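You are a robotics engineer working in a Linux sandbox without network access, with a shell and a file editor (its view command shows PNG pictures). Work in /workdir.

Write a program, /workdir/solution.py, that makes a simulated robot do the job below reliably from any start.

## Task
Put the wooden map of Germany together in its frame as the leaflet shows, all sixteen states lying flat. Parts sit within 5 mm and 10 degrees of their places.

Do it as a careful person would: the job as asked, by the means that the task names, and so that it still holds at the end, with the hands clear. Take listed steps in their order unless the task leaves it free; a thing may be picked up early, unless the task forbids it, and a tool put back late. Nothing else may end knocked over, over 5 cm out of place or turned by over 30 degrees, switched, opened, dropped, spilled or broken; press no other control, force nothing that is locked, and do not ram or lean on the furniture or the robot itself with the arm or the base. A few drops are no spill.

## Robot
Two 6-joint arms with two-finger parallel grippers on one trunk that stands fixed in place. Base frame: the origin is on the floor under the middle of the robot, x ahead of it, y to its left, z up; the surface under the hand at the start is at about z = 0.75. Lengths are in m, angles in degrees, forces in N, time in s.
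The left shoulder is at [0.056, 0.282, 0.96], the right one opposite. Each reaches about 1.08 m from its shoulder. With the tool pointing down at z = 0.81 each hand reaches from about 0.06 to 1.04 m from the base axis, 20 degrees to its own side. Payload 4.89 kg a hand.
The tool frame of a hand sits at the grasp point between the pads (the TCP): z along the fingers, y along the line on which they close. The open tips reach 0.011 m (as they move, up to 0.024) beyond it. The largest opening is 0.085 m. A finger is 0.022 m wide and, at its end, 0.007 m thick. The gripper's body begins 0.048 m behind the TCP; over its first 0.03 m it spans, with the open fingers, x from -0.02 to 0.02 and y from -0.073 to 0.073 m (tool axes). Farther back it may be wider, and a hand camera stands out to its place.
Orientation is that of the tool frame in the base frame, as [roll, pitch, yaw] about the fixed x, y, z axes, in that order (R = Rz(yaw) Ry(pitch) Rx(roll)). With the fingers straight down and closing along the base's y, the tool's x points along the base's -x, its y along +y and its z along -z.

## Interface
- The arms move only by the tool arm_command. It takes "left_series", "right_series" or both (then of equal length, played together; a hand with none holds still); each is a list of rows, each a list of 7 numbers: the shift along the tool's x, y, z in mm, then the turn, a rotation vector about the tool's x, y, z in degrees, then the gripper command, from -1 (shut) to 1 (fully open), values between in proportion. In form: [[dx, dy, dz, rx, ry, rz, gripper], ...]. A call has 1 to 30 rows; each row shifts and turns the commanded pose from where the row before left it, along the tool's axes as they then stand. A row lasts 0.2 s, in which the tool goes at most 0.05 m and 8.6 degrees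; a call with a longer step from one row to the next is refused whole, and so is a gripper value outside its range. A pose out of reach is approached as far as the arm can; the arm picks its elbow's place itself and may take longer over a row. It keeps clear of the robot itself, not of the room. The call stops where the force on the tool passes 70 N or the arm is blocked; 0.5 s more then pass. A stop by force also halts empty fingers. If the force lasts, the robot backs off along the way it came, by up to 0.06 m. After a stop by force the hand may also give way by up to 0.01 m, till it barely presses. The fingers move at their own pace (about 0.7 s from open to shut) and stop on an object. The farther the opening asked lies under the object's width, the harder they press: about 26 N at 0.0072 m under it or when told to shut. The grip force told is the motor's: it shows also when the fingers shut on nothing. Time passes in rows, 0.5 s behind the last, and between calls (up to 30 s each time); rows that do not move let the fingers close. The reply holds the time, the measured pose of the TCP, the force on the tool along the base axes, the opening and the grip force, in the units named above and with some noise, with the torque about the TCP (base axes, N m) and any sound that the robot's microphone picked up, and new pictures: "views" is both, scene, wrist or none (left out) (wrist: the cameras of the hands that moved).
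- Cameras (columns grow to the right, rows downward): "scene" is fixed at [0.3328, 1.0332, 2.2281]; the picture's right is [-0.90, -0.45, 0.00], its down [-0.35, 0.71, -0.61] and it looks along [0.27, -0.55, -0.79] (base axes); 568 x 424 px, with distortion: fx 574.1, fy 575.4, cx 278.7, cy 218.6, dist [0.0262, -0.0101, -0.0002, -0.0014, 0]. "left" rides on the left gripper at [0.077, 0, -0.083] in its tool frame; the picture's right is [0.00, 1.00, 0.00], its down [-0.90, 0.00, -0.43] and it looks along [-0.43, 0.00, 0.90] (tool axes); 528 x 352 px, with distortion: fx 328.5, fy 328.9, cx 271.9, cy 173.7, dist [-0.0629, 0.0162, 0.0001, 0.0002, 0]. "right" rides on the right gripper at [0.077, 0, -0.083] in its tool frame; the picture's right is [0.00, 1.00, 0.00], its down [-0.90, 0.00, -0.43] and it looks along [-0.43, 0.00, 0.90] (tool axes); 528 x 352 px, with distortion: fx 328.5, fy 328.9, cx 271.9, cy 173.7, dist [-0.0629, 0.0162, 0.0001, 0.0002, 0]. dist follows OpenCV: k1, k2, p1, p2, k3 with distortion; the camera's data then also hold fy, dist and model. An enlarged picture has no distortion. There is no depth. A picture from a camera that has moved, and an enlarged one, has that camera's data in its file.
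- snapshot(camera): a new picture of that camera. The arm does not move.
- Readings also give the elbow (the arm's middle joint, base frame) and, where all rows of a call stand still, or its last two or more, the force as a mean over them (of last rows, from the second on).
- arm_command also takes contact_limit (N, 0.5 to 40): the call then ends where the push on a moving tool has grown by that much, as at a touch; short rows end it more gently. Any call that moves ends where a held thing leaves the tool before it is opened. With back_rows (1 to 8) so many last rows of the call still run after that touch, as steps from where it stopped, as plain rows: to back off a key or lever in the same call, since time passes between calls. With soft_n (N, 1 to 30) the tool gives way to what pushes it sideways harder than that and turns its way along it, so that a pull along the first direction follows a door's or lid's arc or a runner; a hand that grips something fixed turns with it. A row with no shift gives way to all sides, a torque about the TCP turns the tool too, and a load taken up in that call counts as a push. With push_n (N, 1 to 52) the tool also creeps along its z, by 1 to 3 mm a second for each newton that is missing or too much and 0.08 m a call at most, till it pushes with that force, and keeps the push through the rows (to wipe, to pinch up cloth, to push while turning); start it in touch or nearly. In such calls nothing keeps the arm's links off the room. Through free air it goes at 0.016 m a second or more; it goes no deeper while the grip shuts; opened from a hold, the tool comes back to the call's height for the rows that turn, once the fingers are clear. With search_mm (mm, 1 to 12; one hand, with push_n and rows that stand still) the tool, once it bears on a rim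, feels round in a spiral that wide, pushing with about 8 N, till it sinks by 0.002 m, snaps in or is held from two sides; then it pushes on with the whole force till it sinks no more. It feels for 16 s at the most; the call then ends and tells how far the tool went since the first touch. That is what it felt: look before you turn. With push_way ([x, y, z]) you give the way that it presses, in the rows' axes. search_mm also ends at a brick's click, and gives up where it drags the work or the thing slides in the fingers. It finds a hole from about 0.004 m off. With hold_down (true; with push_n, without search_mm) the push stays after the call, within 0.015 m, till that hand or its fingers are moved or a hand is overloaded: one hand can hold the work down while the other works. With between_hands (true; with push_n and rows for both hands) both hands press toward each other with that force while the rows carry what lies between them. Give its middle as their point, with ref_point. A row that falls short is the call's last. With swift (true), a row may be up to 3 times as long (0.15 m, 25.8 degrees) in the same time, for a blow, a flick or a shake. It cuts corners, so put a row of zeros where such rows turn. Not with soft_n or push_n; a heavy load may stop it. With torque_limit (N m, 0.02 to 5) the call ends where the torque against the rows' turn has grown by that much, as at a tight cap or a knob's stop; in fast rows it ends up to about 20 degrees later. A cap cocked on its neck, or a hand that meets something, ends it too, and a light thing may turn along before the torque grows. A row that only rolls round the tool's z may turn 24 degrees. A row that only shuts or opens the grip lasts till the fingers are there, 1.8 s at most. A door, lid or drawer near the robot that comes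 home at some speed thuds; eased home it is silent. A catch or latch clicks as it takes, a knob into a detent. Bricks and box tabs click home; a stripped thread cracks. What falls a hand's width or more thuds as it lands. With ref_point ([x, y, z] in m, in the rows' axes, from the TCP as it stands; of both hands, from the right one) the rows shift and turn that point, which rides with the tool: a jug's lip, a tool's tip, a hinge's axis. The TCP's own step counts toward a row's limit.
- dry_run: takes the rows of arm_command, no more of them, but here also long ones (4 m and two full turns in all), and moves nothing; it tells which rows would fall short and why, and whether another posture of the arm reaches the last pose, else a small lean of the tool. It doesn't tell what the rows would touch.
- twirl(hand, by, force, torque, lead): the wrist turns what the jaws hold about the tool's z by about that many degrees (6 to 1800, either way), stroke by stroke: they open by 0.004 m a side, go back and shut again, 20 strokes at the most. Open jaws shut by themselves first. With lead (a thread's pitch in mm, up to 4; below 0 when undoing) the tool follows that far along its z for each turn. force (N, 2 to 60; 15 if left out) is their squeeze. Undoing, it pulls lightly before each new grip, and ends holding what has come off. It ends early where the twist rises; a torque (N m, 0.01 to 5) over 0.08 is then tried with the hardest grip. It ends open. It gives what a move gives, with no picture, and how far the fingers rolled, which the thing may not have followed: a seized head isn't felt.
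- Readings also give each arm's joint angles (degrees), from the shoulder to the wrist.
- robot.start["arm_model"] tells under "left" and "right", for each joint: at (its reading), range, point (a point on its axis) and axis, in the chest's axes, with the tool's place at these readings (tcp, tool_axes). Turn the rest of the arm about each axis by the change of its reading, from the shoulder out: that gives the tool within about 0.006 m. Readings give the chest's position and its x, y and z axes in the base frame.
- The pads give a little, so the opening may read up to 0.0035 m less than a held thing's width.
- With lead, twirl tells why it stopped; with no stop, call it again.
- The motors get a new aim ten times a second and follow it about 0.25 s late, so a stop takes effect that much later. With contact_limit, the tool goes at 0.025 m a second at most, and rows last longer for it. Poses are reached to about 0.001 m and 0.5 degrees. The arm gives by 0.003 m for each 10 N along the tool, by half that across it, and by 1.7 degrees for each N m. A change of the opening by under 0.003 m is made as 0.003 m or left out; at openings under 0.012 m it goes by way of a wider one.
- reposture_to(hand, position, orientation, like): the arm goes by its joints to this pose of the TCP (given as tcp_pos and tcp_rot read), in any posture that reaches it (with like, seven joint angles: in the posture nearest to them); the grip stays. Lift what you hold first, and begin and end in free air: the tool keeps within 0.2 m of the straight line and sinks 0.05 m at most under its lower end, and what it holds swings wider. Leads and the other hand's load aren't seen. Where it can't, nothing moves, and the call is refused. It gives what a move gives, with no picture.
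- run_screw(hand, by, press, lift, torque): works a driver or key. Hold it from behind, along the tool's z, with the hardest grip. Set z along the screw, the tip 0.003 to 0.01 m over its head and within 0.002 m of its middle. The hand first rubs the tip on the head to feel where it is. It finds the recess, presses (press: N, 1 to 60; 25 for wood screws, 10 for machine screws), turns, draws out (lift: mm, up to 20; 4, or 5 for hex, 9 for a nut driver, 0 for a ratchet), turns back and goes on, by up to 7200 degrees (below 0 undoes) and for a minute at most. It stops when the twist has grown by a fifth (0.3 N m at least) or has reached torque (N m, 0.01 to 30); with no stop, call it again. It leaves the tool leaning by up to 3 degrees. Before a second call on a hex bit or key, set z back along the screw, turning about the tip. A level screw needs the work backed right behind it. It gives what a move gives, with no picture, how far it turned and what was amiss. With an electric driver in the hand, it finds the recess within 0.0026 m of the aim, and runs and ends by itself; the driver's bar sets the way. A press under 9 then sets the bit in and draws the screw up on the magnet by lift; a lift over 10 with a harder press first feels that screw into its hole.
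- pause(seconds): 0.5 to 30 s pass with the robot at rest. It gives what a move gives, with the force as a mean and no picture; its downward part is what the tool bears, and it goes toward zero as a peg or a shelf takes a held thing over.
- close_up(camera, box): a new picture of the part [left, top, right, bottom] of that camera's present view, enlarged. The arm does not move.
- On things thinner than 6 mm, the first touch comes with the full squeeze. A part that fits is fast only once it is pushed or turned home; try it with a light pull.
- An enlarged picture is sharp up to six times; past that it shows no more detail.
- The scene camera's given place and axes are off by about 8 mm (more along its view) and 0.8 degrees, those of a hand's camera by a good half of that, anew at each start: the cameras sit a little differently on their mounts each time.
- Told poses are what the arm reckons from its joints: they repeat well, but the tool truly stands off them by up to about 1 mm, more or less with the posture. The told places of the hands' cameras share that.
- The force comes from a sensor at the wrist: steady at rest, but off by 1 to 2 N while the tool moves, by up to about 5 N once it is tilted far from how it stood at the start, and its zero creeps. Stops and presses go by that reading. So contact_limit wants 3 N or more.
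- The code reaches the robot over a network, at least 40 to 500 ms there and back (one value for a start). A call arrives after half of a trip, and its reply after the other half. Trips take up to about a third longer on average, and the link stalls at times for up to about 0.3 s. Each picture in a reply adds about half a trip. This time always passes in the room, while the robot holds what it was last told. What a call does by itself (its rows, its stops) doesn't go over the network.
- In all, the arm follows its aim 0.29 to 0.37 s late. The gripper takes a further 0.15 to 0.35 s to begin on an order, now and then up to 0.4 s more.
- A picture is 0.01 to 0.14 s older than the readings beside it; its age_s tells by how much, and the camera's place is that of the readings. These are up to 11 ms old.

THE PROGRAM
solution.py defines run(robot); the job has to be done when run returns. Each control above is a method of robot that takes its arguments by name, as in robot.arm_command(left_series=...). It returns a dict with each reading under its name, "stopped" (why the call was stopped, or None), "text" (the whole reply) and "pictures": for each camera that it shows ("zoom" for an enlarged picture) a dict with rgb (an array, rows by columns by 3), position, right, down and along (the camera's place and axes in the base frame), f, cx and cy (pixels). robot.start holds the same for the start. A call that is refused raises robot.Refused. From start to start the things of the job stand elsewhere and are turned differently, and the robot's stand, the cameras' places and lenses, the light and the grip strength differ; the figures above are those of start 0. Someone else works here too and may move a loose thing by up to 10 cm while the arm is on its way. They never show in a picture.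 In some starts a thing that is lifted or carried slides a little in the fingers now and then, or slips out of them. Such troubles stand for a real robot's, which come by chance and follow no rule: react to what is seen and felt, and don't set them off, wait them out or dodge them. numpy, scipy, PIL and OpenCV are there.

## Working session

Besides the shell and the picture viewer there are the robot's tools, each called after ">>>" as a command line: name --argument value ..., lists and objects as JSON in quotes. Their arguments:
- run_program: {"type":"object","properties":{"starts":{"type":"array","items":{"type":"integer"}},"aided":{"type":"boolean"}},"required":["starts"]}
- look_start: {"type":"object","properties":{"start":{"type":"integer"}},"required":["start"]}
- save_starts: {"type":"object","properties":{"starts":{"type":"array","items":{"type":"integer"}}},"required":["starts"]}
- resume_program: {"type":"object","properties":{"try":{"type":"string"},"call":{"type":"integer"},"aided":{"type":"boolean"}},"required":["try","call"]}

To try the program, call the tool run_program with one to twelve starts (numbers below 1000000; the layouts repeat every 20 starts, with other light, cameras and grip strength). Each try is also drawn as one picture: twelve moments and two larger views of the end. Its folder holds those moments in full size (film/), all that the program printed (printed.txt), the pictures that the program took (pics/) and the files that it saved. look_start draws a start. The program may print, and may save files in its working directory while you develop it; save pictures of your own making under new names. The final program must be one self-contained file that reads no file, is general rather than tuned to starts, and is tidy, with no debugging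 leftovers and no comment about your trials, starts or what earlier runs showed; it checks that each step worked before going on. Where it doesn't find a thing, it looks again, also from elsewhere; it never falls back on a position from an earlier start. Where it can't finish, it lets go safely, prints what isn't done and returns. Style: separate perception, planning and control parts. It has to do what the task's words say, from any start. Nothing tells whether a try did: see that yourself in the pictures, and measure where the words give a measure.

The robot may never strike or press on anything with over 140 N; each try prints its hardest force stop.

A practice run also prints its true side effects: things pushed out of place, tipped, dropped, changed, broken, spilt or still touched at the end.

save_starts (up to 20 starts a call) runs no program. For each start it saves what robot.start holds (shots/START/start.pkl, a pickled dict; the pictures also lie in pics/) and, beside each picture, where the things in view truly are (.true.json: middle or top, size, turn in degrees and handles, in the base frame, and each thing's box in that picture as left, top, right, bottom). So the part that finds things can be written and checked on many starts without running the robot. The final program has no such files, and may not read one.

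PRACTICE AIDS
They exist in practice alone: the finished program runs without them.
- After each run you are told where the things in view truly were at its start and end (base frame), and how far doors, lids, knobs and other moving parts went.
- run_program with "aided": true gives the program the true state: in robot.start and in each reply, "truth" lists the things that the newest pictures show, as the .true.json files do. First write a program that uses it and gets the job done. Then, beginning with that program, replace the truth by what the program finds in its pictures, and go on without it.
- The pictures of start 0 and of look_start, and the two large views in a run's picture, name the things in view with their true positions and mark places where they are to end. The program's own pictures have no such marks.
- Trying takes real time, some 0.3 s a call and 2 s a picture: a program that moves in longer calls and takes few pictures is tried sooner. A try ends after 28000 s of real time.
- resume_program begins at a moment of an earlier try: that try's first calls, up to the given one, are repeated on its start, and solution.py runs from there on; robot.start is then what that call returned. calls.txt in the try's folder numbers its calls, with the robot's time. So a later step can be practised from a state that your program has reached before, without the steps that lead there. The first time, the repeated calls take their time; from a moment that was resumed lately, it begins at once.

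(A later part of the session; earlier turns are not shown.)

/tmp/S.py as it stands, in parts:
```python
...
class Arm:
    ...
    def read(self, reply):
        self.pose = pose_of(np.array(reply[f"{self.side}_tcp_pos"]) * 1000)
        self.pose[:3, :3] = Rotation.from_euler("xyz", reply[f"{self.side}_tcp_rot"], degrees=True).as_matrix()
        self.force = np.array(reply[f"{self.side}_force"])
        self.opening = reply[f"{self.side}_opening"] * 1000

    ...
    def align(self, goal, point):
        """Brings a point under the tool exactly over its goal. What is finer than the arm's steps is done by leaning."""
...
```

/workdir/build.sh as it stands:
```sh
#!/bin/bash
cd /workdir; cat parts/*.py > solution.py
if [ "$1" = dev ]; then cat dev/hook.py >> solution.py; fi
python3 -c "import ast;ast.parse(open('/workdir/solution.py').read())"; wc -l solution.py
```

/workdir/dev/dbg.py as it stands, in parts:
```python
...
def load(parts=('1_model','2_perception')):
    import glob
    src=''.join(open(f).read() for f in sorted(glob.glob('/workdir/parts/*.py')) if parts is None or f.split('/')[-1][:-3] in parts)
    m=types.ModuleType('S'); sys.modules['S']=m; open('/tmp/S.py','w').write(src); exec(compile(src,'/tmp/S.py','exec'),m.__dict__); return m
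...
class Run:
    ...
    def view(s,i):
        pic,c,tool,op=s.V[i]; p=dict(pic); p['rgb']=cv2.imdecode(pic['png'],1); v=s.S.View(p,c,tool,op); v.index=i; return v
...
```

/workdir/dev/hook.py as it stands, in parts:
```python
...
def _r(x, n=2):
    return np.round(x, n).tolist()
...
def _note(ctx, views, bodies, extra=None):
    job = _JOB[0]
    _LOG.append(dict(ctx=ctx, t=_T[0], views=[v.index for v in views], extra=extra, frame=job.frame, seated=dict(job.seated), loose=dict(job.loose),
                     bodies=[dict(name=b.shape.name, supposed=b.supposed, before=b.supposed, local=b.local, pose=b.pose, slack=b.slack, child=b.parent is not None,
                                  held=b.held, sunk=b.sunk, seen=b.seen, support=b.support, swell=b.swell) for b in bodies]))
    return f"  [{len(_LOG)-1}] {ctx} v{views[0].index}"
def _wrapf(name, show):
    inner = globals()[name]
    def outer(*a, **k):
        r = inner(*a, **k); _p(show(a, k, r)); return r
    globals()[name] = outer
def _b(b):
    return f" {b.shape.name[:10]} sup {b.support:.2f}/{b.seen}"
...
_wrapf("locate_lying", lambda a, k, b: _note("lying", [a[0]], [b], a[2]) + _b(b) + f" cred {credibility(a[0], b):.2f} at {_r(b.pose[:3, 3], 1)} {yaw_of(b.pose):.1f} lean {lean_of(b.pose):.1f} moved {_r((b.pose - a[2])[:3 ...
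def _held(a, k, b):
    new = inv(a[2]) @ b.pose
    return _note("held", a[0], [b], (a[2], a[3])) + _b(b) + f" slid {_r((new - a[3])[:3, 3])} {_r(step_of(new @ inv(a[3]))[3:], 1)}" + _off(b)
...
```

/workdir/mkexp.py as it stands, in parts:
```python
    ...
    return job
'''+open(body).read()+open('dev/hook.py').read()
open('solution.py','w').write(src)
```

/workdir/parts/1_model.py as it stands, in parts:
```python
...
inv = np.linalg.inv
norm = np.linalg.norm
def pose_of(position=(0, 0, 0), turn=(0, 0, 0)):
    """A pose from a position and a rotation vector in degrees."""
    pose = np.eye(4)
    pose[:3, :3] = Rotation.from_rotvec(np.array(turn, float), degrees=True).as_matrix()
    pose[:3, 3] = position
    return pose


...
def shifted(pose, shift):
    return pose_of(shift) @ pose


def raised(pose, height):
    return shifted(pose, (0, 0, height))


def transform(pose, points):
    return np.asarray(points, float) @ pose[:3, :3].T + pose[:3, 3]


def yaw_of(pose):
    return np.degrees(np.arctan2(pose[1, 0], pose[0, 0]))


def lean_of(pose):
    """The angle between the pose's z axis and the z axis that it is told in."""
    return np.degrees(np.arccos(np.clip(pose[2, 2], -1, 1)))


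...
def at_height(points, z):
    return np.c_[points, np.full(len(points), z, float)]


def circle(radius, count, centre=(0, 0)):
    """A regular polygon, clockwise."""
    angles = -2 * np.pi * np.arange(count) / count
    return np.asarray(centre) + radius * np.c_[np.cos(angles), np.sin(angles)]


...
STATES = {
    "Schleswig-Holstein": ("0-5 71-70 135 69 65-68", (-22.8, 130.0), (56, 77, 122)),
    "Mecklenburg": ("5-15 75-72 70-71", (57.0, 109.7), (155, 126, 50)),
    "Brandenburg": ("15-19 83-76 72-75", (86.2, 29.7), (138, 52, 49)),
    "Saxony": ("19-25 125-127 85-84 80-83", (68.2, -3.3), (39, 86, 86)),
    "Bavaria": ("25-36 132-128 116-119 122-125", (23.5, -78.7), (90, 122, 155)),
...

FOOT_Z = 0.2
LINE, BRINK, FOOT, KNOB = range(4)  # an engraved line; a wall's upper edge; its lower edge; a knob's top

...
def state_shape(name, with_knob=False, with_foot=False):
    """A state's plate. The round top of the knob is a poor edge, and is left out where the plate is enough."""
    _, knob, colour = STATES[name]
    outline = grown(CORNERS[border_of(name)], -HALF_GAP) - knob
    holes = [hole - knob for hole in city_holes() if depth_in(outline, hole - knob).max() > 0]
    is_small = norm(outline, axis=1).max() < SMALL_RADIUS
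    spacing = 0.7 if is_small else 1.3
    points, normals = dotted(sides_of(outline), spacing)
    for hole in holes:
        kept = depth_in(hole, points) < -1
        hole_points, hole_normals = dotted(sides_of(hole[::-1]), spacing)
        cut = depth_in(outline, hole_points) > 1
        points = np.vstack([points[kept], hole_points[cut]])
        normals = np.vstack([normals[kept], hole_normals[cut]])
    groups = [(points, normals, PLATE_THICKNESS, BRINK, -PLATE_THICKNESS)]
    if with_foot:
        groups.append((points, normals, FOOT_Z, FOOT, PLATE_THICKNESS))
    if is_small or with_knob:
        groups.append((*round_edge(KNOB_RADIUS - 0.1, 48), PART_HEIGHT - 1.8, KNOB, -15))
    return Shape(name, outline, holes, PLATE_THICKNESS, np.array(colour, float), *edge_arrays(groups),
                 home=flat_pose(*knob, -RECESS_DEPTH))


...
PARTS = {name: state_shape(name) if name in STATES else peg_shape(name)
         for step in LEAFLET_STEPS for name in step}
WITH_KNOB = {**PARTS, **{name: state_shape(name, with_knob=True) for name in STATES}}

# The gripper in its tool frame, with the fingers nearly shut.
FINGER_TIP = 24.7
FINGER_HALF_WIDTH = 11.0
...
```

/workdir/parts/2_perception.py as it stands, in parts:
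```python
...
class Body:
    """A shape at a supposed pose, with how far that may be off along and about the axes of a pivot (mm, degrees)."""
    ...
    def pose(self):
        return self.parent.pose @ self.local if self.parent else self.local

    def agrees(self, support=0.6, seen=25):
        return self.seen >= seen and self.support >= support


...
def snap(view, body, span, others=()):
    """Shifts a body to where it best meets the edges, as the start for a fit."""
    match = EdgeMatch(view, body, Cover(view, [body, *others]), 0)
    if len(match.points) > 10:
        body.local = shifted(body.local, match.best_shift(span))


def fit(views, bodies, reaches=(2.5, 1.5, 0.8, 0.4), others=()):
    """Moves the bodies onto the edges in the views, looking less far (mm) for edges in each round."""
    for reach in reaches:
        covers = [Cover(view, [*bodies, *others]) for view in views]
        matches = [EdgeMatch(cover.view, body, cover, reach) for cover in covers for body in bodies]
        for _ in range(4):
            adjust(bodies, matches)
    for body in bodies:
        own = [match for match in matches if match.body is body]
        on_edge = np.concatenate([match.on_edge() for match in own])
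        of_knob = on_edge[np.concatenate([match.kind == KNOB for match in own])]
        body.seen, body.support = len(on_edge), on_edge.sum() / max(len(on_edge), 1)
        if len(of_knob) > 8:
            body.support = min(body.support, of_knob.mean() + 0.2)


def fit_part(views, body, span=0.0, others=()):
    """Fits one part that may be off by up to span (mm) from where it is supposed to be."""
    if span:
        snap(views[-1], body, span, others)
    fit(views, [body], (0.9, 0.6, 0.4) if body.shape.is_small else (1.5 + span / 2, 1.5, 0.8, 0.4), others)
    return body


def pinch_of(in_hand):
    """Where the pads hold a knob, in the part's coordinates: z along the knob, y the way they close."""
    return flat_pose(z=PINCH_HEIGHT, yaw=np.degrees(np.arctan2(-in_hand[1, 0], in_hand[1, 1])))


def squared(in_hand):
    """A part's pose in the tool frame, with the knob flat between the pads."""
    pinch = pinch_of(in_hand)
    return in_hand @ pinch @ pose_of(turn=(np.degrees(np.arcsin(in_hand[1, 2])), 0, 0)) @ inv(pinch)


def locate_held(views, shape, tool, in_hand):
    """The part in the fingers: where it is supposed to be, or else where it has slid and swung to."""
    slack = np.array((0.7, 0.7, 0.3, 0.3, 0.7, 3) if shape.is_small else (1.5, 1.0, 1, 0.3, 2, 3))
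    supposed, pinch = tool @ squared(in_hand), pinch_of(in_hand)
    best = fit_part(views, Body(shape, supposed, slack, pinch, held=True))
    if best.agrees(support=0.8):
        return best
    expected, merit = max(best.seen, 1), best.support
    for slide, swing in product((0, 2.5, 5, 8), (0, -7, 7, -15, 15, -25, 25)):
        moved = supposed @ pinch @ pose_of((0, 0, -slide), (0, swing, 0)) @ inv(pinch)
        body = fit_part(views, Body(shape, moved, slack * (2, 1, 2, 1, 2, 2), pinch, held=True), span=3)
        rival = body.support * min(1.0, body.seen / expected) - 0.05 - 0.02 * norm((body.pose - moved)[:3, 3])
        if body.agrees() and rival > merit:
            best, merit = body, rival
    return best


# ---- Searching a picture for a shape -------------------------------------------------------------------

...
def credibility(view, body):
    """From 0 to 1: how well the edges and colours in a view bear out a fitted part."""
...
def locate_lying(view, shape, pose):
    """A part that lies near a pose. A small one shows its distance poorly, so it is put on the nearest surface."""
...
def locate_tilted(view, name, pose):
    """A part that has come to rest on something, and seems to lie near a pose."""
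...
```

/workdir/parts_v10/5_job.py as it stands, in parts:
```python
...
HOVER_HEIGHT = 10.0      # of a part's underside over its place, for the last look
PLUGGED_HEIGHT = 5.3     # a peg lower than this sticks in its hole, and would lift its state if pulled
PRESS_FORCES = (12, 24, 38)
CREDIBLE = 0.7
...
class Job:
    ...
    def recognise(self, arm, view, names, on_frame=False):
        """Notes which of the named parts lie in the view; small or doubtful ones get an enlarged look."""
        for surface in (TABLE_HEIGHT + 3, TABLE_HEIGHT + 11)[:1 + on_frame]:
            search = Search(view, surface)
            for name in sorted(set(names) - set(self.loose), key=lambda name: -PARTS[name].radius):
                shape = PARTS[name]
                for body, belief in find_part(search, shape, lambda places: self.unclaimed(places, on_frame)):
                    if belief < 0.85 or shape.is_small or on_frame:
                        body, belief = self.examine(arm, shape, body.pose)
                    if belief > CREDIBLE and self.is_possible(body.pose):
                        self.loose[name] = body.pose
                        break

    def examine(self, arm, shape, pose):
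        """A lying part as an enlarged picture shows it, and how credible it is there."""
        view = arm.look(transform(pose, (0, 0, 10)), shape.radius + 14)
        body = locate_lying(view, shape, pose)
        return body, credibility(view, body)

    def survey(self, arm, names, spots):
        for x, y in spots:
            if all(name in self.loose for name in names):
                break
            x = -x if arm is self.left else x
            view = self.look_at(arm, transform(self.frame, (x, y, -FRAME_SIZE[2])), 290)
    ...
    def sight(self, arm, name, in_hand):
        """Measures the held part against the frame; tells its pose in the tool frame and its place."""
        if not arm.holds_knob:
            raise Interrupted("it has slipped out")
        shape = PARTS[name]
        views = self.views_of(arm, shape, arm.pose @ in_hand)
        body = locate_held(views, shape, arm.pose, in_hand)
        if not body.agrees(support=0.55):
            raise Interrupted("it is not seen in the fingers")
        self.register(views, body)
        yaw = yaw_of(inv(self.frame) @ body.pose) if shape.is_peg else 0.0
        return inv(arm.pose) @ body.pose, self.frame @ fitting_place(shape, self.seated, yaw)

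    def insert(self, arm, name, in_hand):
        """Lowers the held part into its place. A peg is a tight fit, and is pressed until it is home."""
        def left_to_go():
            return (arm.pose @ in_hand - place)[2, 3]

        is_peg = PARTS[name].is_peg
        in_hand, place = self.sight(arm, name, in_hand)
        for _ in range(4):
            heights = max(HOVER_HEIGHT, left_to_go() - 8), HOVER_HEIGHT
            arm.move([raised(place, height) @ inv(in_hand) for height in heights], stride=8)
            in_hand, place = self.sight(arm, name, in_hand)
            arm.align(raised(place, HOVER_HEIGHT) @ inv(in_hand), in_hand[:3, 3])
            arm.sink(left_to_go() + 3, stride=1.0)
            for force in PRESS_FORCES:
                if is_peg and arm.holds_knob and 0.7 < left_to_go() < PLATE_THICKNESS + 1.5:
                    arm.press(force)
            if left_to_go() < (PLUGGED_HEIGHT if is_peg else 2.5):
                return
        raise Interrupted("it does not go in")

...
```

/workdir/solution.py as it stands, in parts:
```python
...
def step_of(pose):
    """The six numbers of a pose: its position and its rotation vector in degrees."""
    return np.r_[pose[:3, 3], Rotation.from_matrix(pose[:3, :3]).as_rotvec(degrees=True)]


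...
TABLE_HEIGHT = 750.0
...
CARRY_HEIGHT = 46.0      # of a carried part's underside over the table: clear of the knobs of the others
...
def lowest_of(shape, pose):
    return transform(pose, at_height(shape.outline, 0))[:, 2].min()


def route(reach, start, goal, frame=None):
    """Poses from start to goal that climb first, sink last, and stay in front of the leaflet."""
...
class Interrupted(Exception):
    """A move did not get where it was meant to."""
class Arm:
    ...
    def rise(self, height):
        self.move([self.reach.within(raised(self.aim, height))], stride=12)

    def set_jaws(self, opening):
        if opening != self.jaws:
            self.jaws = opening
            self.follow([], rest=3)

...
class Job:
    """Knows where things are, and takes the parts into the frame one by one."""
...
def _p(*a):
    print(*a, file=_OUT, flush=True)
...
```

```bash
cd /workdir && python3 - <<'EOF'
p='parts/1_model.py'; s=open(p).read()
s=s.replace('FOOT_Z = 0.2\n','').replace('FOOT_Z','0.2')
s=s.replace('''    """A state's plate. The round top of the knob is a poor edge, and is left out where the plate is enough."""''','''    """A state's plate: the upper edge of its wall, and if asked for, the top of its knob or the lower edge."""''')
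s=s.replace('''for name in STATES}}

# The gripper''','''for name in STATES}}
WITH_FOOT = {**PARTS, **{name: state_shape(name, with_foot=True) for name in STATES}}

# The gripper''')
open(p,'w').write(s)

p='parts/2_perception.py'; s=open(p).read()
a=s.index('def locate_held'); b=s.index('# ---- Searching a picture')
s=s[:a]+'''def locate_held(views, name, tool, in_hand):
    """The part in the fingers: where it is supposed to be, or else where it has slid and swung to."""
    def settled(body):
        body.shape = shape
        if not shape.is_small:
            snap(views[-1], body, 2.5)
        fit(views, [body], (0.9, 0.6, 0.4) if shape.is_small else (1.5, 1.0, 0.6, 0.4))
        return body

    shape = WITH_FOOT[name]
    slack = np.array((0.7, 0.7, 0.3, 0.3, 0.7, 3) if shape.is_small else (1.5, 1.0, 1, 0.3, 2, 3))
    supposed, pinch = tool @ squared(in_hand), pinch_of(in_hand)
    best = settled(Body(shape, supposed, slack, pinch, held=True))
    if best.agrees(support=0.8):
        return best
    expected, merit = max(best.seen, 1), best.support
    for slide, swing in product((0, 2.5, 5, 8), (0, -7, 7, -15, 15, -25, 25)):
        moved = supposed @ pinch @ pose_of((0, 0, -slide), (0, swing, 0)) @ inv(pinch)
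        body = settled(fit_part(views, Body(PARTS[name], moved, slack * (2, 1, 2, 1, 2, 2), pinch, held=True), span=3))
        rival = body.support * min(1.0, body.seen / expected) - 0.05 - 0.02 * norm((body.pose - moved)[:3, 3])
        if body.agrees() and rival > merit:
            best, merit = body, rival
    return best


'''+s[b:]
open(p,'w').write(s)

p='parts/5_job.py'; s=open(p).read()
s=s.replace('locate_held(views, shape, arm.pose, in_hand)','locate_held(views, name, arm.pose, in_hand)')
s=s.replace('''        for _ in range(4):
            heights =''','''        for nudge in NUDGES:
            heights =''')
s=s.replace('''            arm.align(raised(place, HOVER_HEIGHT) @ inv(in_hand), in_hand[:3, 3])''','''            arm.align(shifted(place, (*nudge, HOVER_HEIGHT)) @ inv(in_hand), in_hand[:3, 3])''')
s=s.replace('''PRESS_FORCES =''','''NUDGES = ((0, 0), (0, 0), *circle(0.6, 3))    # of the aim, for one try after another at a part's place
PRESS_FORCES =''')
s=s.replace('''                        body, belief = self.examine(arm, shape, body.pose)
''','''                        body, belief = self.examine(arm, shape, body.pose, may_lean=on_frame)
''')
s=s.replace('''    def examine(self, arm, shape, pose):''','''    def examine(self, arm, shape, pose, may_lean=False):''')
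s=s.replace('''        body = locate_lying(view, shape, pose)
        return body, credibility(view, body)
''','''        body = locate_lying(view, shape, pose)
        belief = credibility(view, body)
        if may_lean and belief < 0.88:
            tilted = locate_tilted(view, shape.name, pose)
            if credibility(view, tilted) > max(belief + 0.08, 0.8):
                return tilted, credibility(view, tilted)
        return body, belief
''')
open(p,'w').write(s)

p='dev/hook.py'; s=open(p).read()
s=s.replace('''def _held(a, k, b):''','''_wrapf("locate_tilted", lambda a, k, b: _note("tilted", [a[0]], [b], a[2]) + _b(b) + f" cred {credibility(a[0], b):.2f} at {_r(b.pose[:3, 3], 1)} {yaw_of(b.pose):.1f} lean {lean_of(b.pose):.1f}")
def _held(a, k, b):''')
open(p,'w').write(s)
EOF
cat > t22.py <<'EOF'
import sys,time,glob; sys.path.insert(0,'dev')
from dbg import *
S=load(None); r=lambda x,n=1: np.round(x,n).tolist()
res=[]
for run in (201,204,205,207,208,209,211,212):
    R=Run(S,f'012_start{run}')
    for k,e in enumerate(R.L):
        if e['ctx']=='lying': ih0=None
        if e['ctx']!='held': continue
        n=e['bodies'][0]['name']
        vs=[R.view(i) for i in e['views']]; tool,ih=e['extra']
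        if ih0 is None: ih0=cur=ih; first=True
        b=S.locate_held(vs,n,tool,cur); new=S.inv(tool)@b.pose
        d=S.transform(new,S.at_height(S.PARTS[n].outline,0))-S.transform(cur,S.at_height(S.PARTS[n].outline,0))
        res.append((run,k,n,first,b.support,b.seen,np.linalg.norm(d[:,:2],axis=1).max(),np.abs(d[:,2]).max(),e['bodies'][0]['support'])); cur=new; first=False
for x in res:
    if x[4]<0.75 or (x[0]!=205 and x[7]>1.5): print(x[:4],r(x[4:],2))
EOF
time python3 t22.py; python3 -c "
import json;d=json.load(open('shots/0/pics/000_scene.true.json'));print([t for t in d['things'] if 'hesse' in t['name'] or 'bremen' in t['name']]);print([t['name'] for t in d['things']])"
```

```text
(201, 102, 'Berlin', False) [0.95, 88.0, 1.15, 2.32, 0.96]
(204, 102, 'Berlin', False) [0.95, 85.0, 0.5, 2.37, 0.95]
(205, 67, 'Baden-Wuerttemberg', True) [0.73, 167.0, 0.81, 0.42, 0.8]
(205, 112, 'Hesse', False) [0.35, 186.0, 1.07, 0.61, 0.39]
(205, 159, 'Hesse', False) [0.73, 153.0, 0.41, 1.48, 0.94]
(205, 207, 'Hesse', False) [0.51, 167.0, 1.63, 1.67, 0.8]
(205, 209, 'Hesse', False) [0.42, 168.0, 0.35, 0.42, 0.96]
(205, 218, 'Hesse', False) [0.34, 160.0, 1.56, 0.49, 0.64]
(207, 101, 'Berlin', False) [0.99, 91.0, 0.85, 2.38, 0.97]
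(211, 40, 'Schleswig-Holstein', True) [0.94, 124.0, 2.16, 3.2, 0.87]
(211, 82, 'Thuringia', True) [0.93, 107.0, 0.78, 2.37, 0.86]
[{'name': 'hesse piece', 'centre': [0.877, 0.448, 0.766], 'size': [0.058, 0.086, 0.024], 'yaw': -40.0, 'tilt': 0, 'foot_top_z': [0.754, 0.778], 'box': [185, 311, 214, 327]}, {'name': 'bremen peg', 'centre': [0.784, -0.308, 0.766], 'size': [0.018, 0.018, 0.024], 'yaw': 88.0, 'tilt': 0, 'foot_top_z': [0.754, 0.778], 'box': [331, 151, 336, 158]}]
['map frame', 'bavaria piece', 'lower saxony piece', 'north rhine-westphalia piece', 'baden-wuerttemberg piece', 'brandenburg piece', 'mecklenburg piece', 'saxony-anhalt piece', 'hesse piece', 'rhineland-palatinate piece', 'saxony piece', 'thuringia piece', 'schleswig-holstein piece', 'saarland piece', 'hamburg peg', 'bremen peg']
real	0m33.124s
user	0m33.136s
sys	0m0.176s
```

```bash
cd /workdir && cat > dev/drop.py <<'EOF'

# ---- development: practise the recovery by opening the jaws in mid carry ----
_DROPPED = set()
_TRUTH = {}
_carry = Job.carry
_WHICH = __WHICH__
def _carry2(self, arm, shape, in_hand, place):
    if shape.name in _DROPPED or shape.name not in _WHICH:
        return _carry(self, arm, shape, in_hand, place)
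    _DROPPED.add(shape.name)
    rng = np.random.default_rng(int(abs(self.frame[0, 3]) * 1000) + len(_DROPPED))
    height = TABLE_HEIGHT + CARRY_HEIGHT
    arm.rise(height - lowest_of(shape, arm.pose @ in_hand))
    poses = route(arm.reach, arm.aim, raised(place, height - lowest_of(shape, place)) @ inv(in_hand), self.frame)
    steps = [step_of(inv(a) @ b) for a, b in zip([arm.aim, *poses], poses)][:28]
    k = int(rng.integers(0, len(steps)))
    steps = (steps + [np.zeros(6)] * 2)[:k + 3]
    rows = [[*map(float, s), -1.0 if i < k else -0.4] for i, s in enumerate(steps)]
    arm.read(arm.robot.arm_command(**{f"{arm.side}_series": rows}))
    arm.aim = arm.pose; arm.jaws = 25; arm.set_jaws(0)
    _p(f"  DROP {shape.name} row {k}/{len(poses)} hand {_r(arm.pose[:3, 3], 0)} view {len(_VIEWS)}")
    t = arm.robot.snapshot(camera="scene").get("truth") or []
    for x in (t["things"] if isinstance(t, dict) else t):
        if x["name"].split()[0] == shape.name.lower().split()[0] and x["name"].split()[0] + " " + x["name"].split()[1] != "x":
            _p("   TRUTH", x["name"], x["centre"], "yaw", x["yaw"], "tilt", x["tilt"], x["foot_top_z"])
    raise Interrupted("dropped")
Job.carry = _carry2
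EOF
cat > mkdrop.sh <<'EOF'
#!/bin/bash
cd /workdir; ./build.sh dev; sed "s/__WHICH__/$1/" dev/drop.py >> solution.py
EOF
chmod +x mkdrop.sh; ./mkdrop.sh 'list(STATES)[:7]+list(STATES)[8:]'; tail -5 solution.py; grep -n "_WHICH =" solution.py
```

```text
1723 solution.py
    for x in (t["things"] if isinstance(t, dict) else t):
        if x["name"].split()[0] == shape.name.lower().split()[0] and x["name"].split()[0] + " " + x["name"].split()[1] != "x":
            _p("   TRUTH", x["name"], x["centre"], "yaw", x["yaw"], "tilt", x["tilt"], x["foot_top_z"])
    raise Interrupted("dropped")
Job.carry = _carry2
1729:_WHICH = list(STATES)[:7]+list(STATES)[8:]
```

>>> run_program --starts '[201,204,207,208,209,212]' --aided true

```text
start 201: the program ran to its end; ended at 6521 s after 3484 calls; force stops 1, the hardest at 70 N; side effects: none; picture: runs/013_start201/film.png
truly, at the start (base frame, m): map frame middle [0.656, -0.003, 0.757], turned -89.0 degrees; bavaria piece middle [0.571, 0.245, 0.766], turned -22.0 degrees; lower saxony piece middle [0.576, -0.231, 0.766], turned 165.0 degrees; north rhine-westphalia piece middle [0.776, -0.382, 0.766], turned -88.0 degrees; baden-wuerttemberg piece middle [0.788, 0.231, 0.766], turned -160.0 degrees; brandenburg piece middle [0.568, 0.387, 0.766], turned -155.0 degrees; mecklenburg piece middle [0.554, -0.379, 0.766], turned -95.0 degrees; saxony-anhalt piece middle [0.936, -0.303, 0.762], turned -21.0 degrees; hesse piece middle [0.774, 0.388, 0.766], turned -43.0 degrees; rhineland-palatinate piece middle [0.67, 0.388, 0.766], turned -33.0 degrees; saxony piece middle [0.615, -0.387, 0.766], turned -99.0 degrees; thuringia piece middle [0.732, -0.298, 0.766], turned -105.0 degrees; schleswig-holstein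 piece middle [0.744, 0.313, 0.766], turned -114.0 degrees; saarland piece middle [0.681, 0.282, 0.766], turned -73.0 degrees; hamburg peg middle [0.802, -0.304, 0.766], turned -149.0 degrees; bremen peg middle [0.706, -0.371, 0.766], turned 142.0 degrees
truly, at the end (base frame, m): map frame middle [0.656, -0.003, 0.757], turned -89.0 degrees; bavaria piece middle [0.569, -0.029, 0.77], turned -88.0 degrees; lower saxony piece middle [0.715, 0.032, 0.771], turned -89.0 degrees; north rhine-westphalia piece middle [0.666, 0.068, 0.77], turned -88.0 degrees; baden-wuerttemberg piece middle [0.558, 0.03, 0.77], turned -88.0 degrees; brandenburg piece middle [0.711, -0.065, 0.773], turned -89.0 degrees; mecklenburg piece middle [0.767, -0.05, 0.77], turned -89.0 degrees; saxony-anhalt piece middle [0.691, -0.034, 0.77], turned -89.0 degrees; hesse piece middle [0.631, 0.033, 0.77], turned -88.0 degrees; rhineland-palatinate piece middle [0.607, 0.074, 0.77], turned -88.0 degrees; saxony piece middle [0.651, -0.076, 0.77], turned -87.0 degrees; thuringia piece middle [0.649, -0.021, 0.77], turned -88.0 degrees; schleswig-holstein piece middle [0.776, 0.016, 0.77], turned -89.0 degrees; saarland piece middle [0.584, 0.084, 0.77], turned -89.0 degrees; hamburg peg middle [0.752, 0.011, 0.77], turned -115.0 degrees; bremen peg middle [0.734, 0.041, 0.771], turned 104.0 degrees
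in
Thuringia: it does not go in
Thuringia: it does not go in
Saxony: dropped
Saxony: it does not go in
Saxony: it does not go in
Saxony: it does not go in
Saxony: it does not go in
Saxony: it does not go in
Saxony: it does not go in
Saxony: it does not go in
Saxony: it does not go in
Saxony: it does not go in
Saxony: it does not go in
Saxony: it does not lie flat in its place
Bremen: the arm fell short
Bremen: the frame is not where it was
Bremen: it does not go in
Bremen: it does not go in
Bremen: it is not where it was
Bremen: it is not where it was
Hamburg: it does not go in
Hamburg: it does not lie flat in its place
Bremen: the arm fell short
Bremen: it does not go in
Bremen: it is not where it was
Bremen: it is not where it was
Bremen: it is not where it was
Bremen: the fingers missed the knob
Brandenburg: it is not where it was
Brandenburg: it does not lie flat in its place
Brandenburg: it does not lie flat in its place
Brandenburg: it does not lie flat in its place
Brandenburg: it does not lie flat in its place
Brandenburg: it does not lie flat in its place
Lower Saxony: it does not go in
Lower Saxony: it does not lie flat in its place
Brandenburg: it does not lie flat in its place
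Brandenburg: it does not lie flat in its place
Brandenburg: it does not lie flat in its place
Brandenburg: it does not lie flat in its place
Brandenburg: it does not lie flat in its place
Brandenburg: it does not go in
Bremen: it is not where it was
Brandenburg: it does not lie flat in its place
Brandenburg: it does not lie flat in its place
Brandenburg: it does not lie flat in its place
Brandenburg: it does not lie flat in its place
Brandenburg: it does not lie flat in its place
Brandenburg: it does not lie flat in its place
Brandenburg: it does not lie flat in its place
Brandenburg: it does not lie flat in its place
Brandenburg: it does not lie flat in its place
Brandenburg: it does not lie flat in its place
Brandenburg: it does not lie flat in its place
Brandenburg: it does not lie flat in its place
Bremen: it is not where it was
Bremen: it is not where it was
Bremen: the fingers met something
Bremen: it is not where it was
Bremen: the fingers missed the knob
Bremen: it is not where it was
Bremen: it is not where it was
Bremen: the fingers met something
Bremen: the fingers met something
Bremen: it is not where it was
Bremen: the fingers met something
Bremen: it is not where it was
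Not in the frame: Brandenburg, Bremen
robot time 6520, real 8709, cpu 384, pictures 1006

start 204: the program ran to its end; ended at 1412 s after 718 calls; force stops 0; side effects: none; picture: runs/013_start204/film.png
truly, at the start (base frame, m): map frame middle [0.653, -0.003, 0.757], turned -88.0 degrees; bavaria piece middle [0.576, 0.253, 0.766], turned -21.0 degrees; lower saxony piece middle [0.566, -0.235, 0.766], turned 120.0 degrees; north rhine-westphalia piece middle [0.776, -0.382, 0.766], turned -88.0 degrees; baden-wuerttemberg piece middle [0.794, 0.243, 0.766], turned -159.0 degrees; brandenburg piece middle [0.571, 0.395, 0.766], turned -154.0 degrees; mecklenburg piece middle [0.554, -0.379, 0.766], turned -95.0 degrees; saxony-anhalt piece middle [0.907, -0.296, 0.762], turned -157.0 degrees; hesse piece middle [0.756, 0.504, 0.762], turned -79.0 degrees; rhineland-palatinate piece middle [0.673, 0.398, 0.766], turned -32.0 degrees; saxony piece middle [0.615, -0.387, 0.766], turned -99.0 degrees; thuringia piece middle [0.732, -0.298, 0.766], turned -105.0 degrees; schleswig-holstein piece middle [0.768, 0.358, 0.766], turned -88.0 degrees; saarland piece middle [0.685, 0.291, 0.766], turned -72.0 degrees; hamburg peg middle [0.691, -0.391, 0.766], turned 59.0 degrees; bremen peg middle [0.662, -0.284, 0.766], turned -108.0 degrees
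truly, at the end (base frame, m): map frame middle [0.653, -0.003, 0.757], turned -88.0 degrees; bavaria piece middle [0.567, -0.03, 0.77], turned -88.0 degrees; lower saxony piece middle [0.712, 0.03, 0.77], turned -88.0 degrees; north rhine-westphalia piece middle [0.662, 0.065, 0.77], turned -88.0 degrees; baden-wuerttemberg piece middle [0.556, 0.03, 0.77], turned -89.0 degrees; brandenburg piece middle [0.706, -0.066, 0.77], turned -88.0 degrees; mecklenburg piece middle [0.764, -0.051, 0.77], turned -89.0 degrees; saxony-anhalt piece middle [0.689, -0.037, 0.77], turned -88.0 degrees; hesse piece middle [0.629, 0.031, 0.77], turned -89.0 degrees; rhineland-palatinate piece middle [0.604, 0.074, 0.77], turned -88.0 degrees; saxony piece middle [0.648, -0.079, 0.77], turned -88.0 degrees; thuringia piece middle [0.647, -0.024, 0.77], turned -88.0 degrees; schleswig-holstein piece middle [0.773, 0.016, 0.77], turned -88.0 degrees; saarland piece middle [0.582, 0.083, 0.77], turned -89.0 degrees; hamburg peg middle [0.748, 0.01, 0.77], turned 60.0 degrees; bremen peg middle [0.73, 0.038, 0.77], turned -81.0 degrees
North Rhine-Westphalia: dropped
Saxony-Anhalt: dropped
Brandenburg: dropped
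Lower Saxony: dropped
Lower Saxony: it does not go in
Lower Saxony: it does not go in
Mecklenburg: dropped
Schleswig-Holstein: dropped
Bavaria: dropped
Baden-Wuerttemberg: dropped
Rhineland-Palatinate: dropped
Rhineland-Palatinate: it does not go in
Hesse: dropped
Thuringia: dropped
Saxony: dropped
All sixteen states lie in the frame.
robot time 1412, real 1442, cpu 63, pictures 189

start 207: the program ran to its end; ended at 2175 s after 1124 calls; force stops 0; side effects: none; picture: runs/013_start207/film.png
truly, at the start (base frame, m): map frame middle [0.678, 0.055, 0.757], turned -90.0 degrees; bavaria piece middle [0.576, 0.303, 0.766], turned -21.0 degrees; lower saxony piece middle [0.574, -0.173, 0.766], turned -157.0 degrees; north rhine-westphalia piece middle [0.776, -0.332, 0.766], turned -88.0 degrees; baden-wuerttemberg piece middle [0.794, 0.293, 0.766], turned -159.0 degrees; brandenburg piece middle [0.571, 0.445, 0.766], turned -154.0 degrees; mecklenburg piece middle [0.554, -0.329, 0.766], turned -95.0 degrees; saxony-anhalt piece middle [0.781, -0.189, 0.766], turned -150.0 degrees; hesse piece middle [0.776, 0.449, 0.766], turned -42.0 degrees; rhineland-palatinate piece middle [0.673, 0.448, 0.766], turned -32.0 degrees; saxony piece middle [0.615, -0.337, 0.766], turned -99.0 degrees; thuringia piece middle [0.732, -0.248, 0.766], turned -105.0 degrees; schleswig-holstein piece middle [0.748, 0.374, 0.766], turned -113.0 degrees; saarland piece middle [0.685, 0.341, 0.766], turned -72.0 degrees; hamburg peg middle [0.803, -0.254, 0.766], turned -149.0 degrees; bremen peg middle [0.662, -0.234, 0.766], turned -108.0 degrees
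truly, at the end (base frame, m): map frame middle [0.678, 0.055, 0.757], turned -90.0 degrees; bavaria piece middle [0.576, 0.303, 0.766], turned -21.0 degrees; lower saxony piece middle [0.738, 0.087, 0.77], turned -90.0 degrees; north rhine-westphalia piece middle [0.69, 0.124, 0.77], turned -90.0 degrees; baden-wuerttemberg piece middle [0.582, 0.091, 0.77], turned -90.0 degrees; brandenburg piece middle [0.578, 0.287, 0.786], turned 120.0 degrees; mecklenburg piece middle [0.787, 0.004, 0.77], turned -90.0 degrees; saxony-anhalt piece middle [0.712, 0.02, 0.77], turned -89.0 degrees; hesse piece middle [0.655, 0.091, 0.77], turned -90.0 degrees; rhineland-palatinate piece middle [0.633, 0.133, 0.77], turned -90.0 degrees; saxony piece middle [0.671, -0.02, 0.77], turned -90.0 degrees; thuringia piece middle [0.67, 0.035, 0.77], turned -90.0 degrees; schleswig-holstein piece middle [0.798, 0.071, 0.77], turned -90.0 degrees; saarland piece middle [0.61, 0.144, 0.77], turned -88.0 degrees; hamburg peg middle [0.773, 0.066, 0.77], turned -118.0 degrees; bremen peg middle [0.756, 0.095, 0.77], turned -79.0 degrees
North Rhine-Westphalia: dropped
Saxony-Anhalt: dropped
Brandenburg: dropped
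Lower Saxony: dropped
Mecklenburg: dropped
Schleswig-Holstein: dropped
Bavaria: the fingers met something
Baden-Wuerttemberg: dropped
Rhineland-Palatinate: dropped
Hesse: dropped
Thuringia: dropped
Saxony: dropped
Not in the frame: Brandenburg, Bavaria
robot time 2175, real 1932, cpu 117, pictures 358

start 208: the program ran to its end; ended at 1542 s after 813 calls; force stops 0; side effects: none; picture: runs/013_start208/film.png
truly, at the start (base frame, m): map frame middle [0.679, -0.048, 0.757], turned -92.0 degrees; bavaria piece middle [0.576, 0.204, 0.766], turned -21.0 degrees; lower saxony piece middle [0.574, -0.273, 0.766], turned -157.0 degrees; north rhine-westphalia piece middle [0.777, -0.432, 0.766], turned -88.0 degrees; baden-wuerttemberg piece middle [0.793, 0.193, 0.766], turned -159.0 degrees; brandenburg piece middle [0.571, 0.345, 0.766], turned -154.0 degrees; mecklenburg piece middle [0.554, -0.428, 0.766], turned -95.0 degrees; saxony-anhalt piece middle [0.903, -0.327, 0.762], turned 45.0 degrees; hesse piece middle [0.776, 0.35, 0.766], turned -42.0 degrees; rhineland-palatinate piece middle [0.673, 0.348, 0.766], turned -32.0 degrees; saxony piece middle [0.615, -0.437, 0.766], turned -99.0 degrees; thuringia piece middle [0.732, -0.348, 0.766], turned -105.0 degrees; schleswig-holstein piece middle [0.748, 0.274, 0.766], turned -113.0 degrees; saarland piece middle [0.685, 0.242, 0.766], turned -72.0 degrees; hamburg peg middle [0.672, -0.336, 0.766], turned 88.0 degrees; bremen peg middle [0.672, -0.37, 0.766], turned 12.0 degrees
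truly, at the end (base frame, m): map frame middle [0.679, -0.048, 0.757], turned -92.0 degrees; bavaria piece middle [0.592, -0.067, 0.77], turned -92.0 degrees; lower saxony piece middle [0.74, -0.018, 0.77], turned -92.0 degrees; north rhine-westphalia piece middle [0.693, 0.021, 0.77], turned -92.0 degrees; baden-wuerttemberg piece middle [0.584, -0.008, 0.77], turned -92.0 degrees; brandenburg piece middle [0.73, -0.115, 0.77], turned -92.0 degrees; mecklenburg piece middle [0.786, -0.104, 0.77], turned -92.0 degrees; saxony-anhalt piece middle [0.713, -0.084, 0.77], turned -93.0 degrees; hesse piece middle [0.658, -0.011, 0.77], turned -92.0 degrees; rhineland-palatinate piece middle [0.636, 0.032, 0.77], turned -93.0 degrees; saxony piece middle [0.669, -0.123, 0.77], turned -92.0 degrees; thuringia piece middle [0.672, -0.067, 0.77], turned -92.0 degrees; schleswig-holstein piece middle [0.799, -0.037, 0.77], turned -92.0 degrees; saarland piece middle [0.614, 0.044, 0.77], turned -92.0 degrees; hamburg peg middle [0.774, -0.04, 0.77], turned 114.0 degrees; bremen peg middle [0.758, -0.011, 0.77], turned 70.0 degrees
North Rhine-Westphalia: dropped
Saxony-Anhalt: dropped
Brandenburg: dropped
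Lower Saxony: dropped
Mecklenburg: it is not where it was
Mecklenburg: dropped
Schleswig-Holstein: dropped
Bavaria: dropped
Baden-Wuerttemberg: dropped
Rhineland-Palatinate: dropped
Hesse: dropped
Thuringia: dropped
Saxony: dropped
Berlin: the arm fell short
Berlin: it is not where it was
Berlin: it is not where it was
Berlin: the arm fell short
Berlin: it is not where it was
Berlin: it is not where it was
Berlin: it is not where it was
Berlin: it is not where it was
All sixteen states lie in the frame.
robot time 1542, real 1560, cpu 100, pictures 262

start 209: the program ran to its end; ended at 3179 s after 1704 calls; force stops 0; side effects: none; picture: runs/013_start209/film.png
truly, at the start (base frame, m): map frame middle [0.766, -0.098, 0.757], turned -87.0 degrees; bavaria piece middle [0.676, 0.154, 0.766], turned -21.0 degrees; lower saxony piece middle [0.674, -0.323, 0.766], turned -157.0 degrees; north rhine-westphalia piece middle [0.877, -0.482, 0.766], turned -88.0 degrees; baden-wuerttemberg piece middle [0.893, 0.143, 0.766], turned -159.0 degrees; brandenburg piece middle [0.671, 0.295, 0.766], turned -154.0 degrees; mecklenburg piece middle [0.654, -0.478, 0.766], turned -95.0 degrees; saxony-anhalt piece middle [1.014, -0.338, 0.762], turned 95.0 degrees; hesse piece middle [0.881, 0.414, 0.762], turned -89.0 degrees; rhineland-palatinate piece middle [0.773, 0.298, 0.766], turned -32.0 degrees; saxony piece middle [0.691, -0.593, 0.762], turned -65.0 degrees; thuringia piece middle [0.87, -0.375, 0.766], turned 102.0 degrees; schleswig-holstein piece middle [0.848, 0.224, 0.766], turned -113.0 degrees; saarland piece middle [0.785, 0.192, 0.766], turned -72.0 degrees; hamburg peg middle [0.734, -0.461, 0.766], turned 24.0 degrees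; bremen peg middle [0.784, -0.48, 0.766], turned 64.0 degrees
truly, at the end (base frame, m): map frame middle [0.766, -0.098, 0.757], turned -87.0 degrees; bavaria piece middle [0.681, -0.127, 0.77], turned -86.0 degrees; lower saxony piece middle [0.824, -0.061, 0.77], turned -87.0 degrees; north rhine-westphalia piece middle [0.774, -0.028, 0.77], turned -87.0 degrees; baden-wuerttemberg piece middle [0.667, -0.068, 0.77], turned -86.0 degrees; brandenburg piece middle [0.821, -0.156, 0.77], turned -86.0 degrees; mecklenburg piece middle [0.879, -0.143, 0.77], turned -86.0 degrees; saxony-anhalt piece middle [0.802, -0.129, 0.77], turned -87.0 degrees; hesse piece middle [0.74, -0.063, 0.77], turned -87.0 degrees; rhineland-palatinate piece middle [0.715, -0.022, 0.77], turned -86.0 degrees; saxony piece middle [0.763, -0.172, 0.77], turned -86.0 degrees; thuringia piece middle [0.76, -0.118, 0.77], turned -86.0 degrees; schleswig-holstein piece middle [0.885, -0.075, 0.77], turned -87.0 degrees; saarland piece middle [0.692, -0.014, 0.77], turned -90.0 degrees; hamburg peg middle [0.86, -0.081, 0.77], turned 56.0 degrees; bremen peg middle [0.841, -0.053, 0.77], turned 90.0 degrees
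North Rhine-Westphalia: dropped
Saxony-Anhalt: dropped
Brandenburg: dropped
Lower Saxony: dropped
Mecklenburg: dropped
Schleswig-Holstein: dropped
Bavaria: dropped
Baden-Wuerttemberg: dropped
Rhineland-Palatinate: dropped
Hesse: dropped
Thuringia: the fingers met something
Thuringia: dropped
Saxony: dropped
Berlin: the arm fell short
Berlin: it is not where it was
Berlin: it is not where it was
Berlin: it is not where it was
Berlin: it is not where it was
Berlin: it is not where it was
Berlin: it is not where it was
North Rhine-Westphalia: it does not go in
North Rhine-Westphalia: it does not go in
North Rhine-Westphalia: it does not go in
North Rhine-Westphalia: it does not go in
North Rhine-Westphalia: it is not seen in the fingers
North Rhine-Westphalia: it does not go in
North Rhine-Westphalia: it does not go in
North Rhine-Westphalia: it does not go in
North Rhine-Westphalia: it does not go in
North Rhine-Westphalia: it does not go in
North Rhine-Westphalia: it is not seen in the fingers
North Rhine-Westphalia: it does not go in
Rhineland-Palatinate: it does not lie flat in its place
Berlin: it is not where it was
Not in the frame: Berlin
robot time 3179, real 4505, cpu 225, pictures 512

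start 212: the program ran to its end; ended at 1961 s after 1062 calls; force stops 0; side effects: none; picture: runs/013_start212/film.png
truly, at the start (base frame, m): map frame middle [0.742, 0.004, 0.757], turned -90.0 degrees; bavaria piece middle [0.676, 0.253, 0.766], turned -21.0 degrees; lower saxony piece middle [0.674, -0.223, 0.766], turned -157.0 degrees; north rhine-westphalia piece middle [0.876, -0.382, 0.766], turned -88.0 degrees; baden-wuerttemberg piece middle [0.894, 0.242, 0.766], turned -159.0 degrees; brandenburg piece middle [0.671, 0.394, 0.766], turned -154.0 degrees; mecklenburg piece middle [0.654, -0.379, 0.766], turned -95.0 degrees; saxony-anhalt piece middle [1.014, -0.215, 0.762], turned 151.0 degrees; hesse piece middle [0.876, 0.399, 0.766], turned -42.0 degrees; rhineland-palatinate piece middle [0.773, 0.398, 0.766], turned -32.0 degrees; saxony piece middle [0.715, -0.387, 0.766], turned -99.0 degrees; thuringia piece middle [0.832, -0.298, 0.766], turned -105.0 degrees; schleswig-holstein piece middle [0.848, 0.324, 0.766], turned -113.0 degrees; saarland piece middle [0.785, 0.291, 0.766], turned -72.0 degrees; hamburg peg middle [0.776, -0.407, 0.766], turned -93.0 degrees; bremen peg middle [0.762, -0.284, 0.766], turned -108.0 degrees
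truly, at the end (base frame, m): map frame middle [0.742, 0.004, 0.757], turned -90.0 degrees; bavaria piece middle [0.656, -0.02, 0.77], turned -91.0 degrees; lower saxony piece middle [0.803, 0.037, 0.77], turned -90.0 degrees; north rhine-westphalia piece middle [0.755, 0.073, 0.77], turned -90.0 degrees; baden-wuerttemberg piece middle [0.646, 0.041, 0.77], turned -91.0 degrees; brandenburg piece middle [0.795, -0.06, 0.77], turned -90.0 degrees; mecklenburg piece middle [0.852, -0.048, 0.77], turned -90.0 degrees; saxony-anhalt piece middle [0.778, -0.031, 0.77], turned -91.0 degrees; hesse piece middle [0.72, 0.04, 0.77], turned -90.0 degrees; rhineland-palatinate piece middle [0.698, 0.083, 0.77], turned -90.0 degrees; saxony piece middle [0.735, -0.071, 0.77], turned -90.0 degrees; thuringia piece middle [0.736, -0.016, 0.77], turned -91.0 degrees; schleswig-holstein piece middle [0.862, 0.019, 0.77], turned -90.0 degrees; saarland piece middle [0.675, 0.093, 0.77], turned -90.0 degrees; hamburg peg middle [0.838, 0.015, 0.77], turned -70.0 degrees; bremen peg middle [0.821, 0.044, 0.77], turned -78.0 degrees
North Rhine-Westphalia: dropped
North Rhine-Westphalia: stopped in row 6 (right hand): the held thing left the tool; the commanded pose is now the measured one
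Saxony-Anhalt: stopped in row 5 (right hand): the held thing left the tool; the commanded pose is now the measured one
Brandenburg: dropped
Brandenburg: stopped in row 6 (left hand): the held thing left the tool; the commanded pose is now the measured one
Lower Saxony: dropped
Mecklenburg: dropped
Schleswig-Holstein: dropped
Bavaria: dropped
Baden-Wuerttemberg: dropped
Rhineland-Palatinate: dropped
Hesse: dropped
Thuringia: dropped
Saxony: dropped
Berlin: it is not where it was
Not in the frame: Berlin
robot time 1961, real 1811, cpu 124, pictures 378
```

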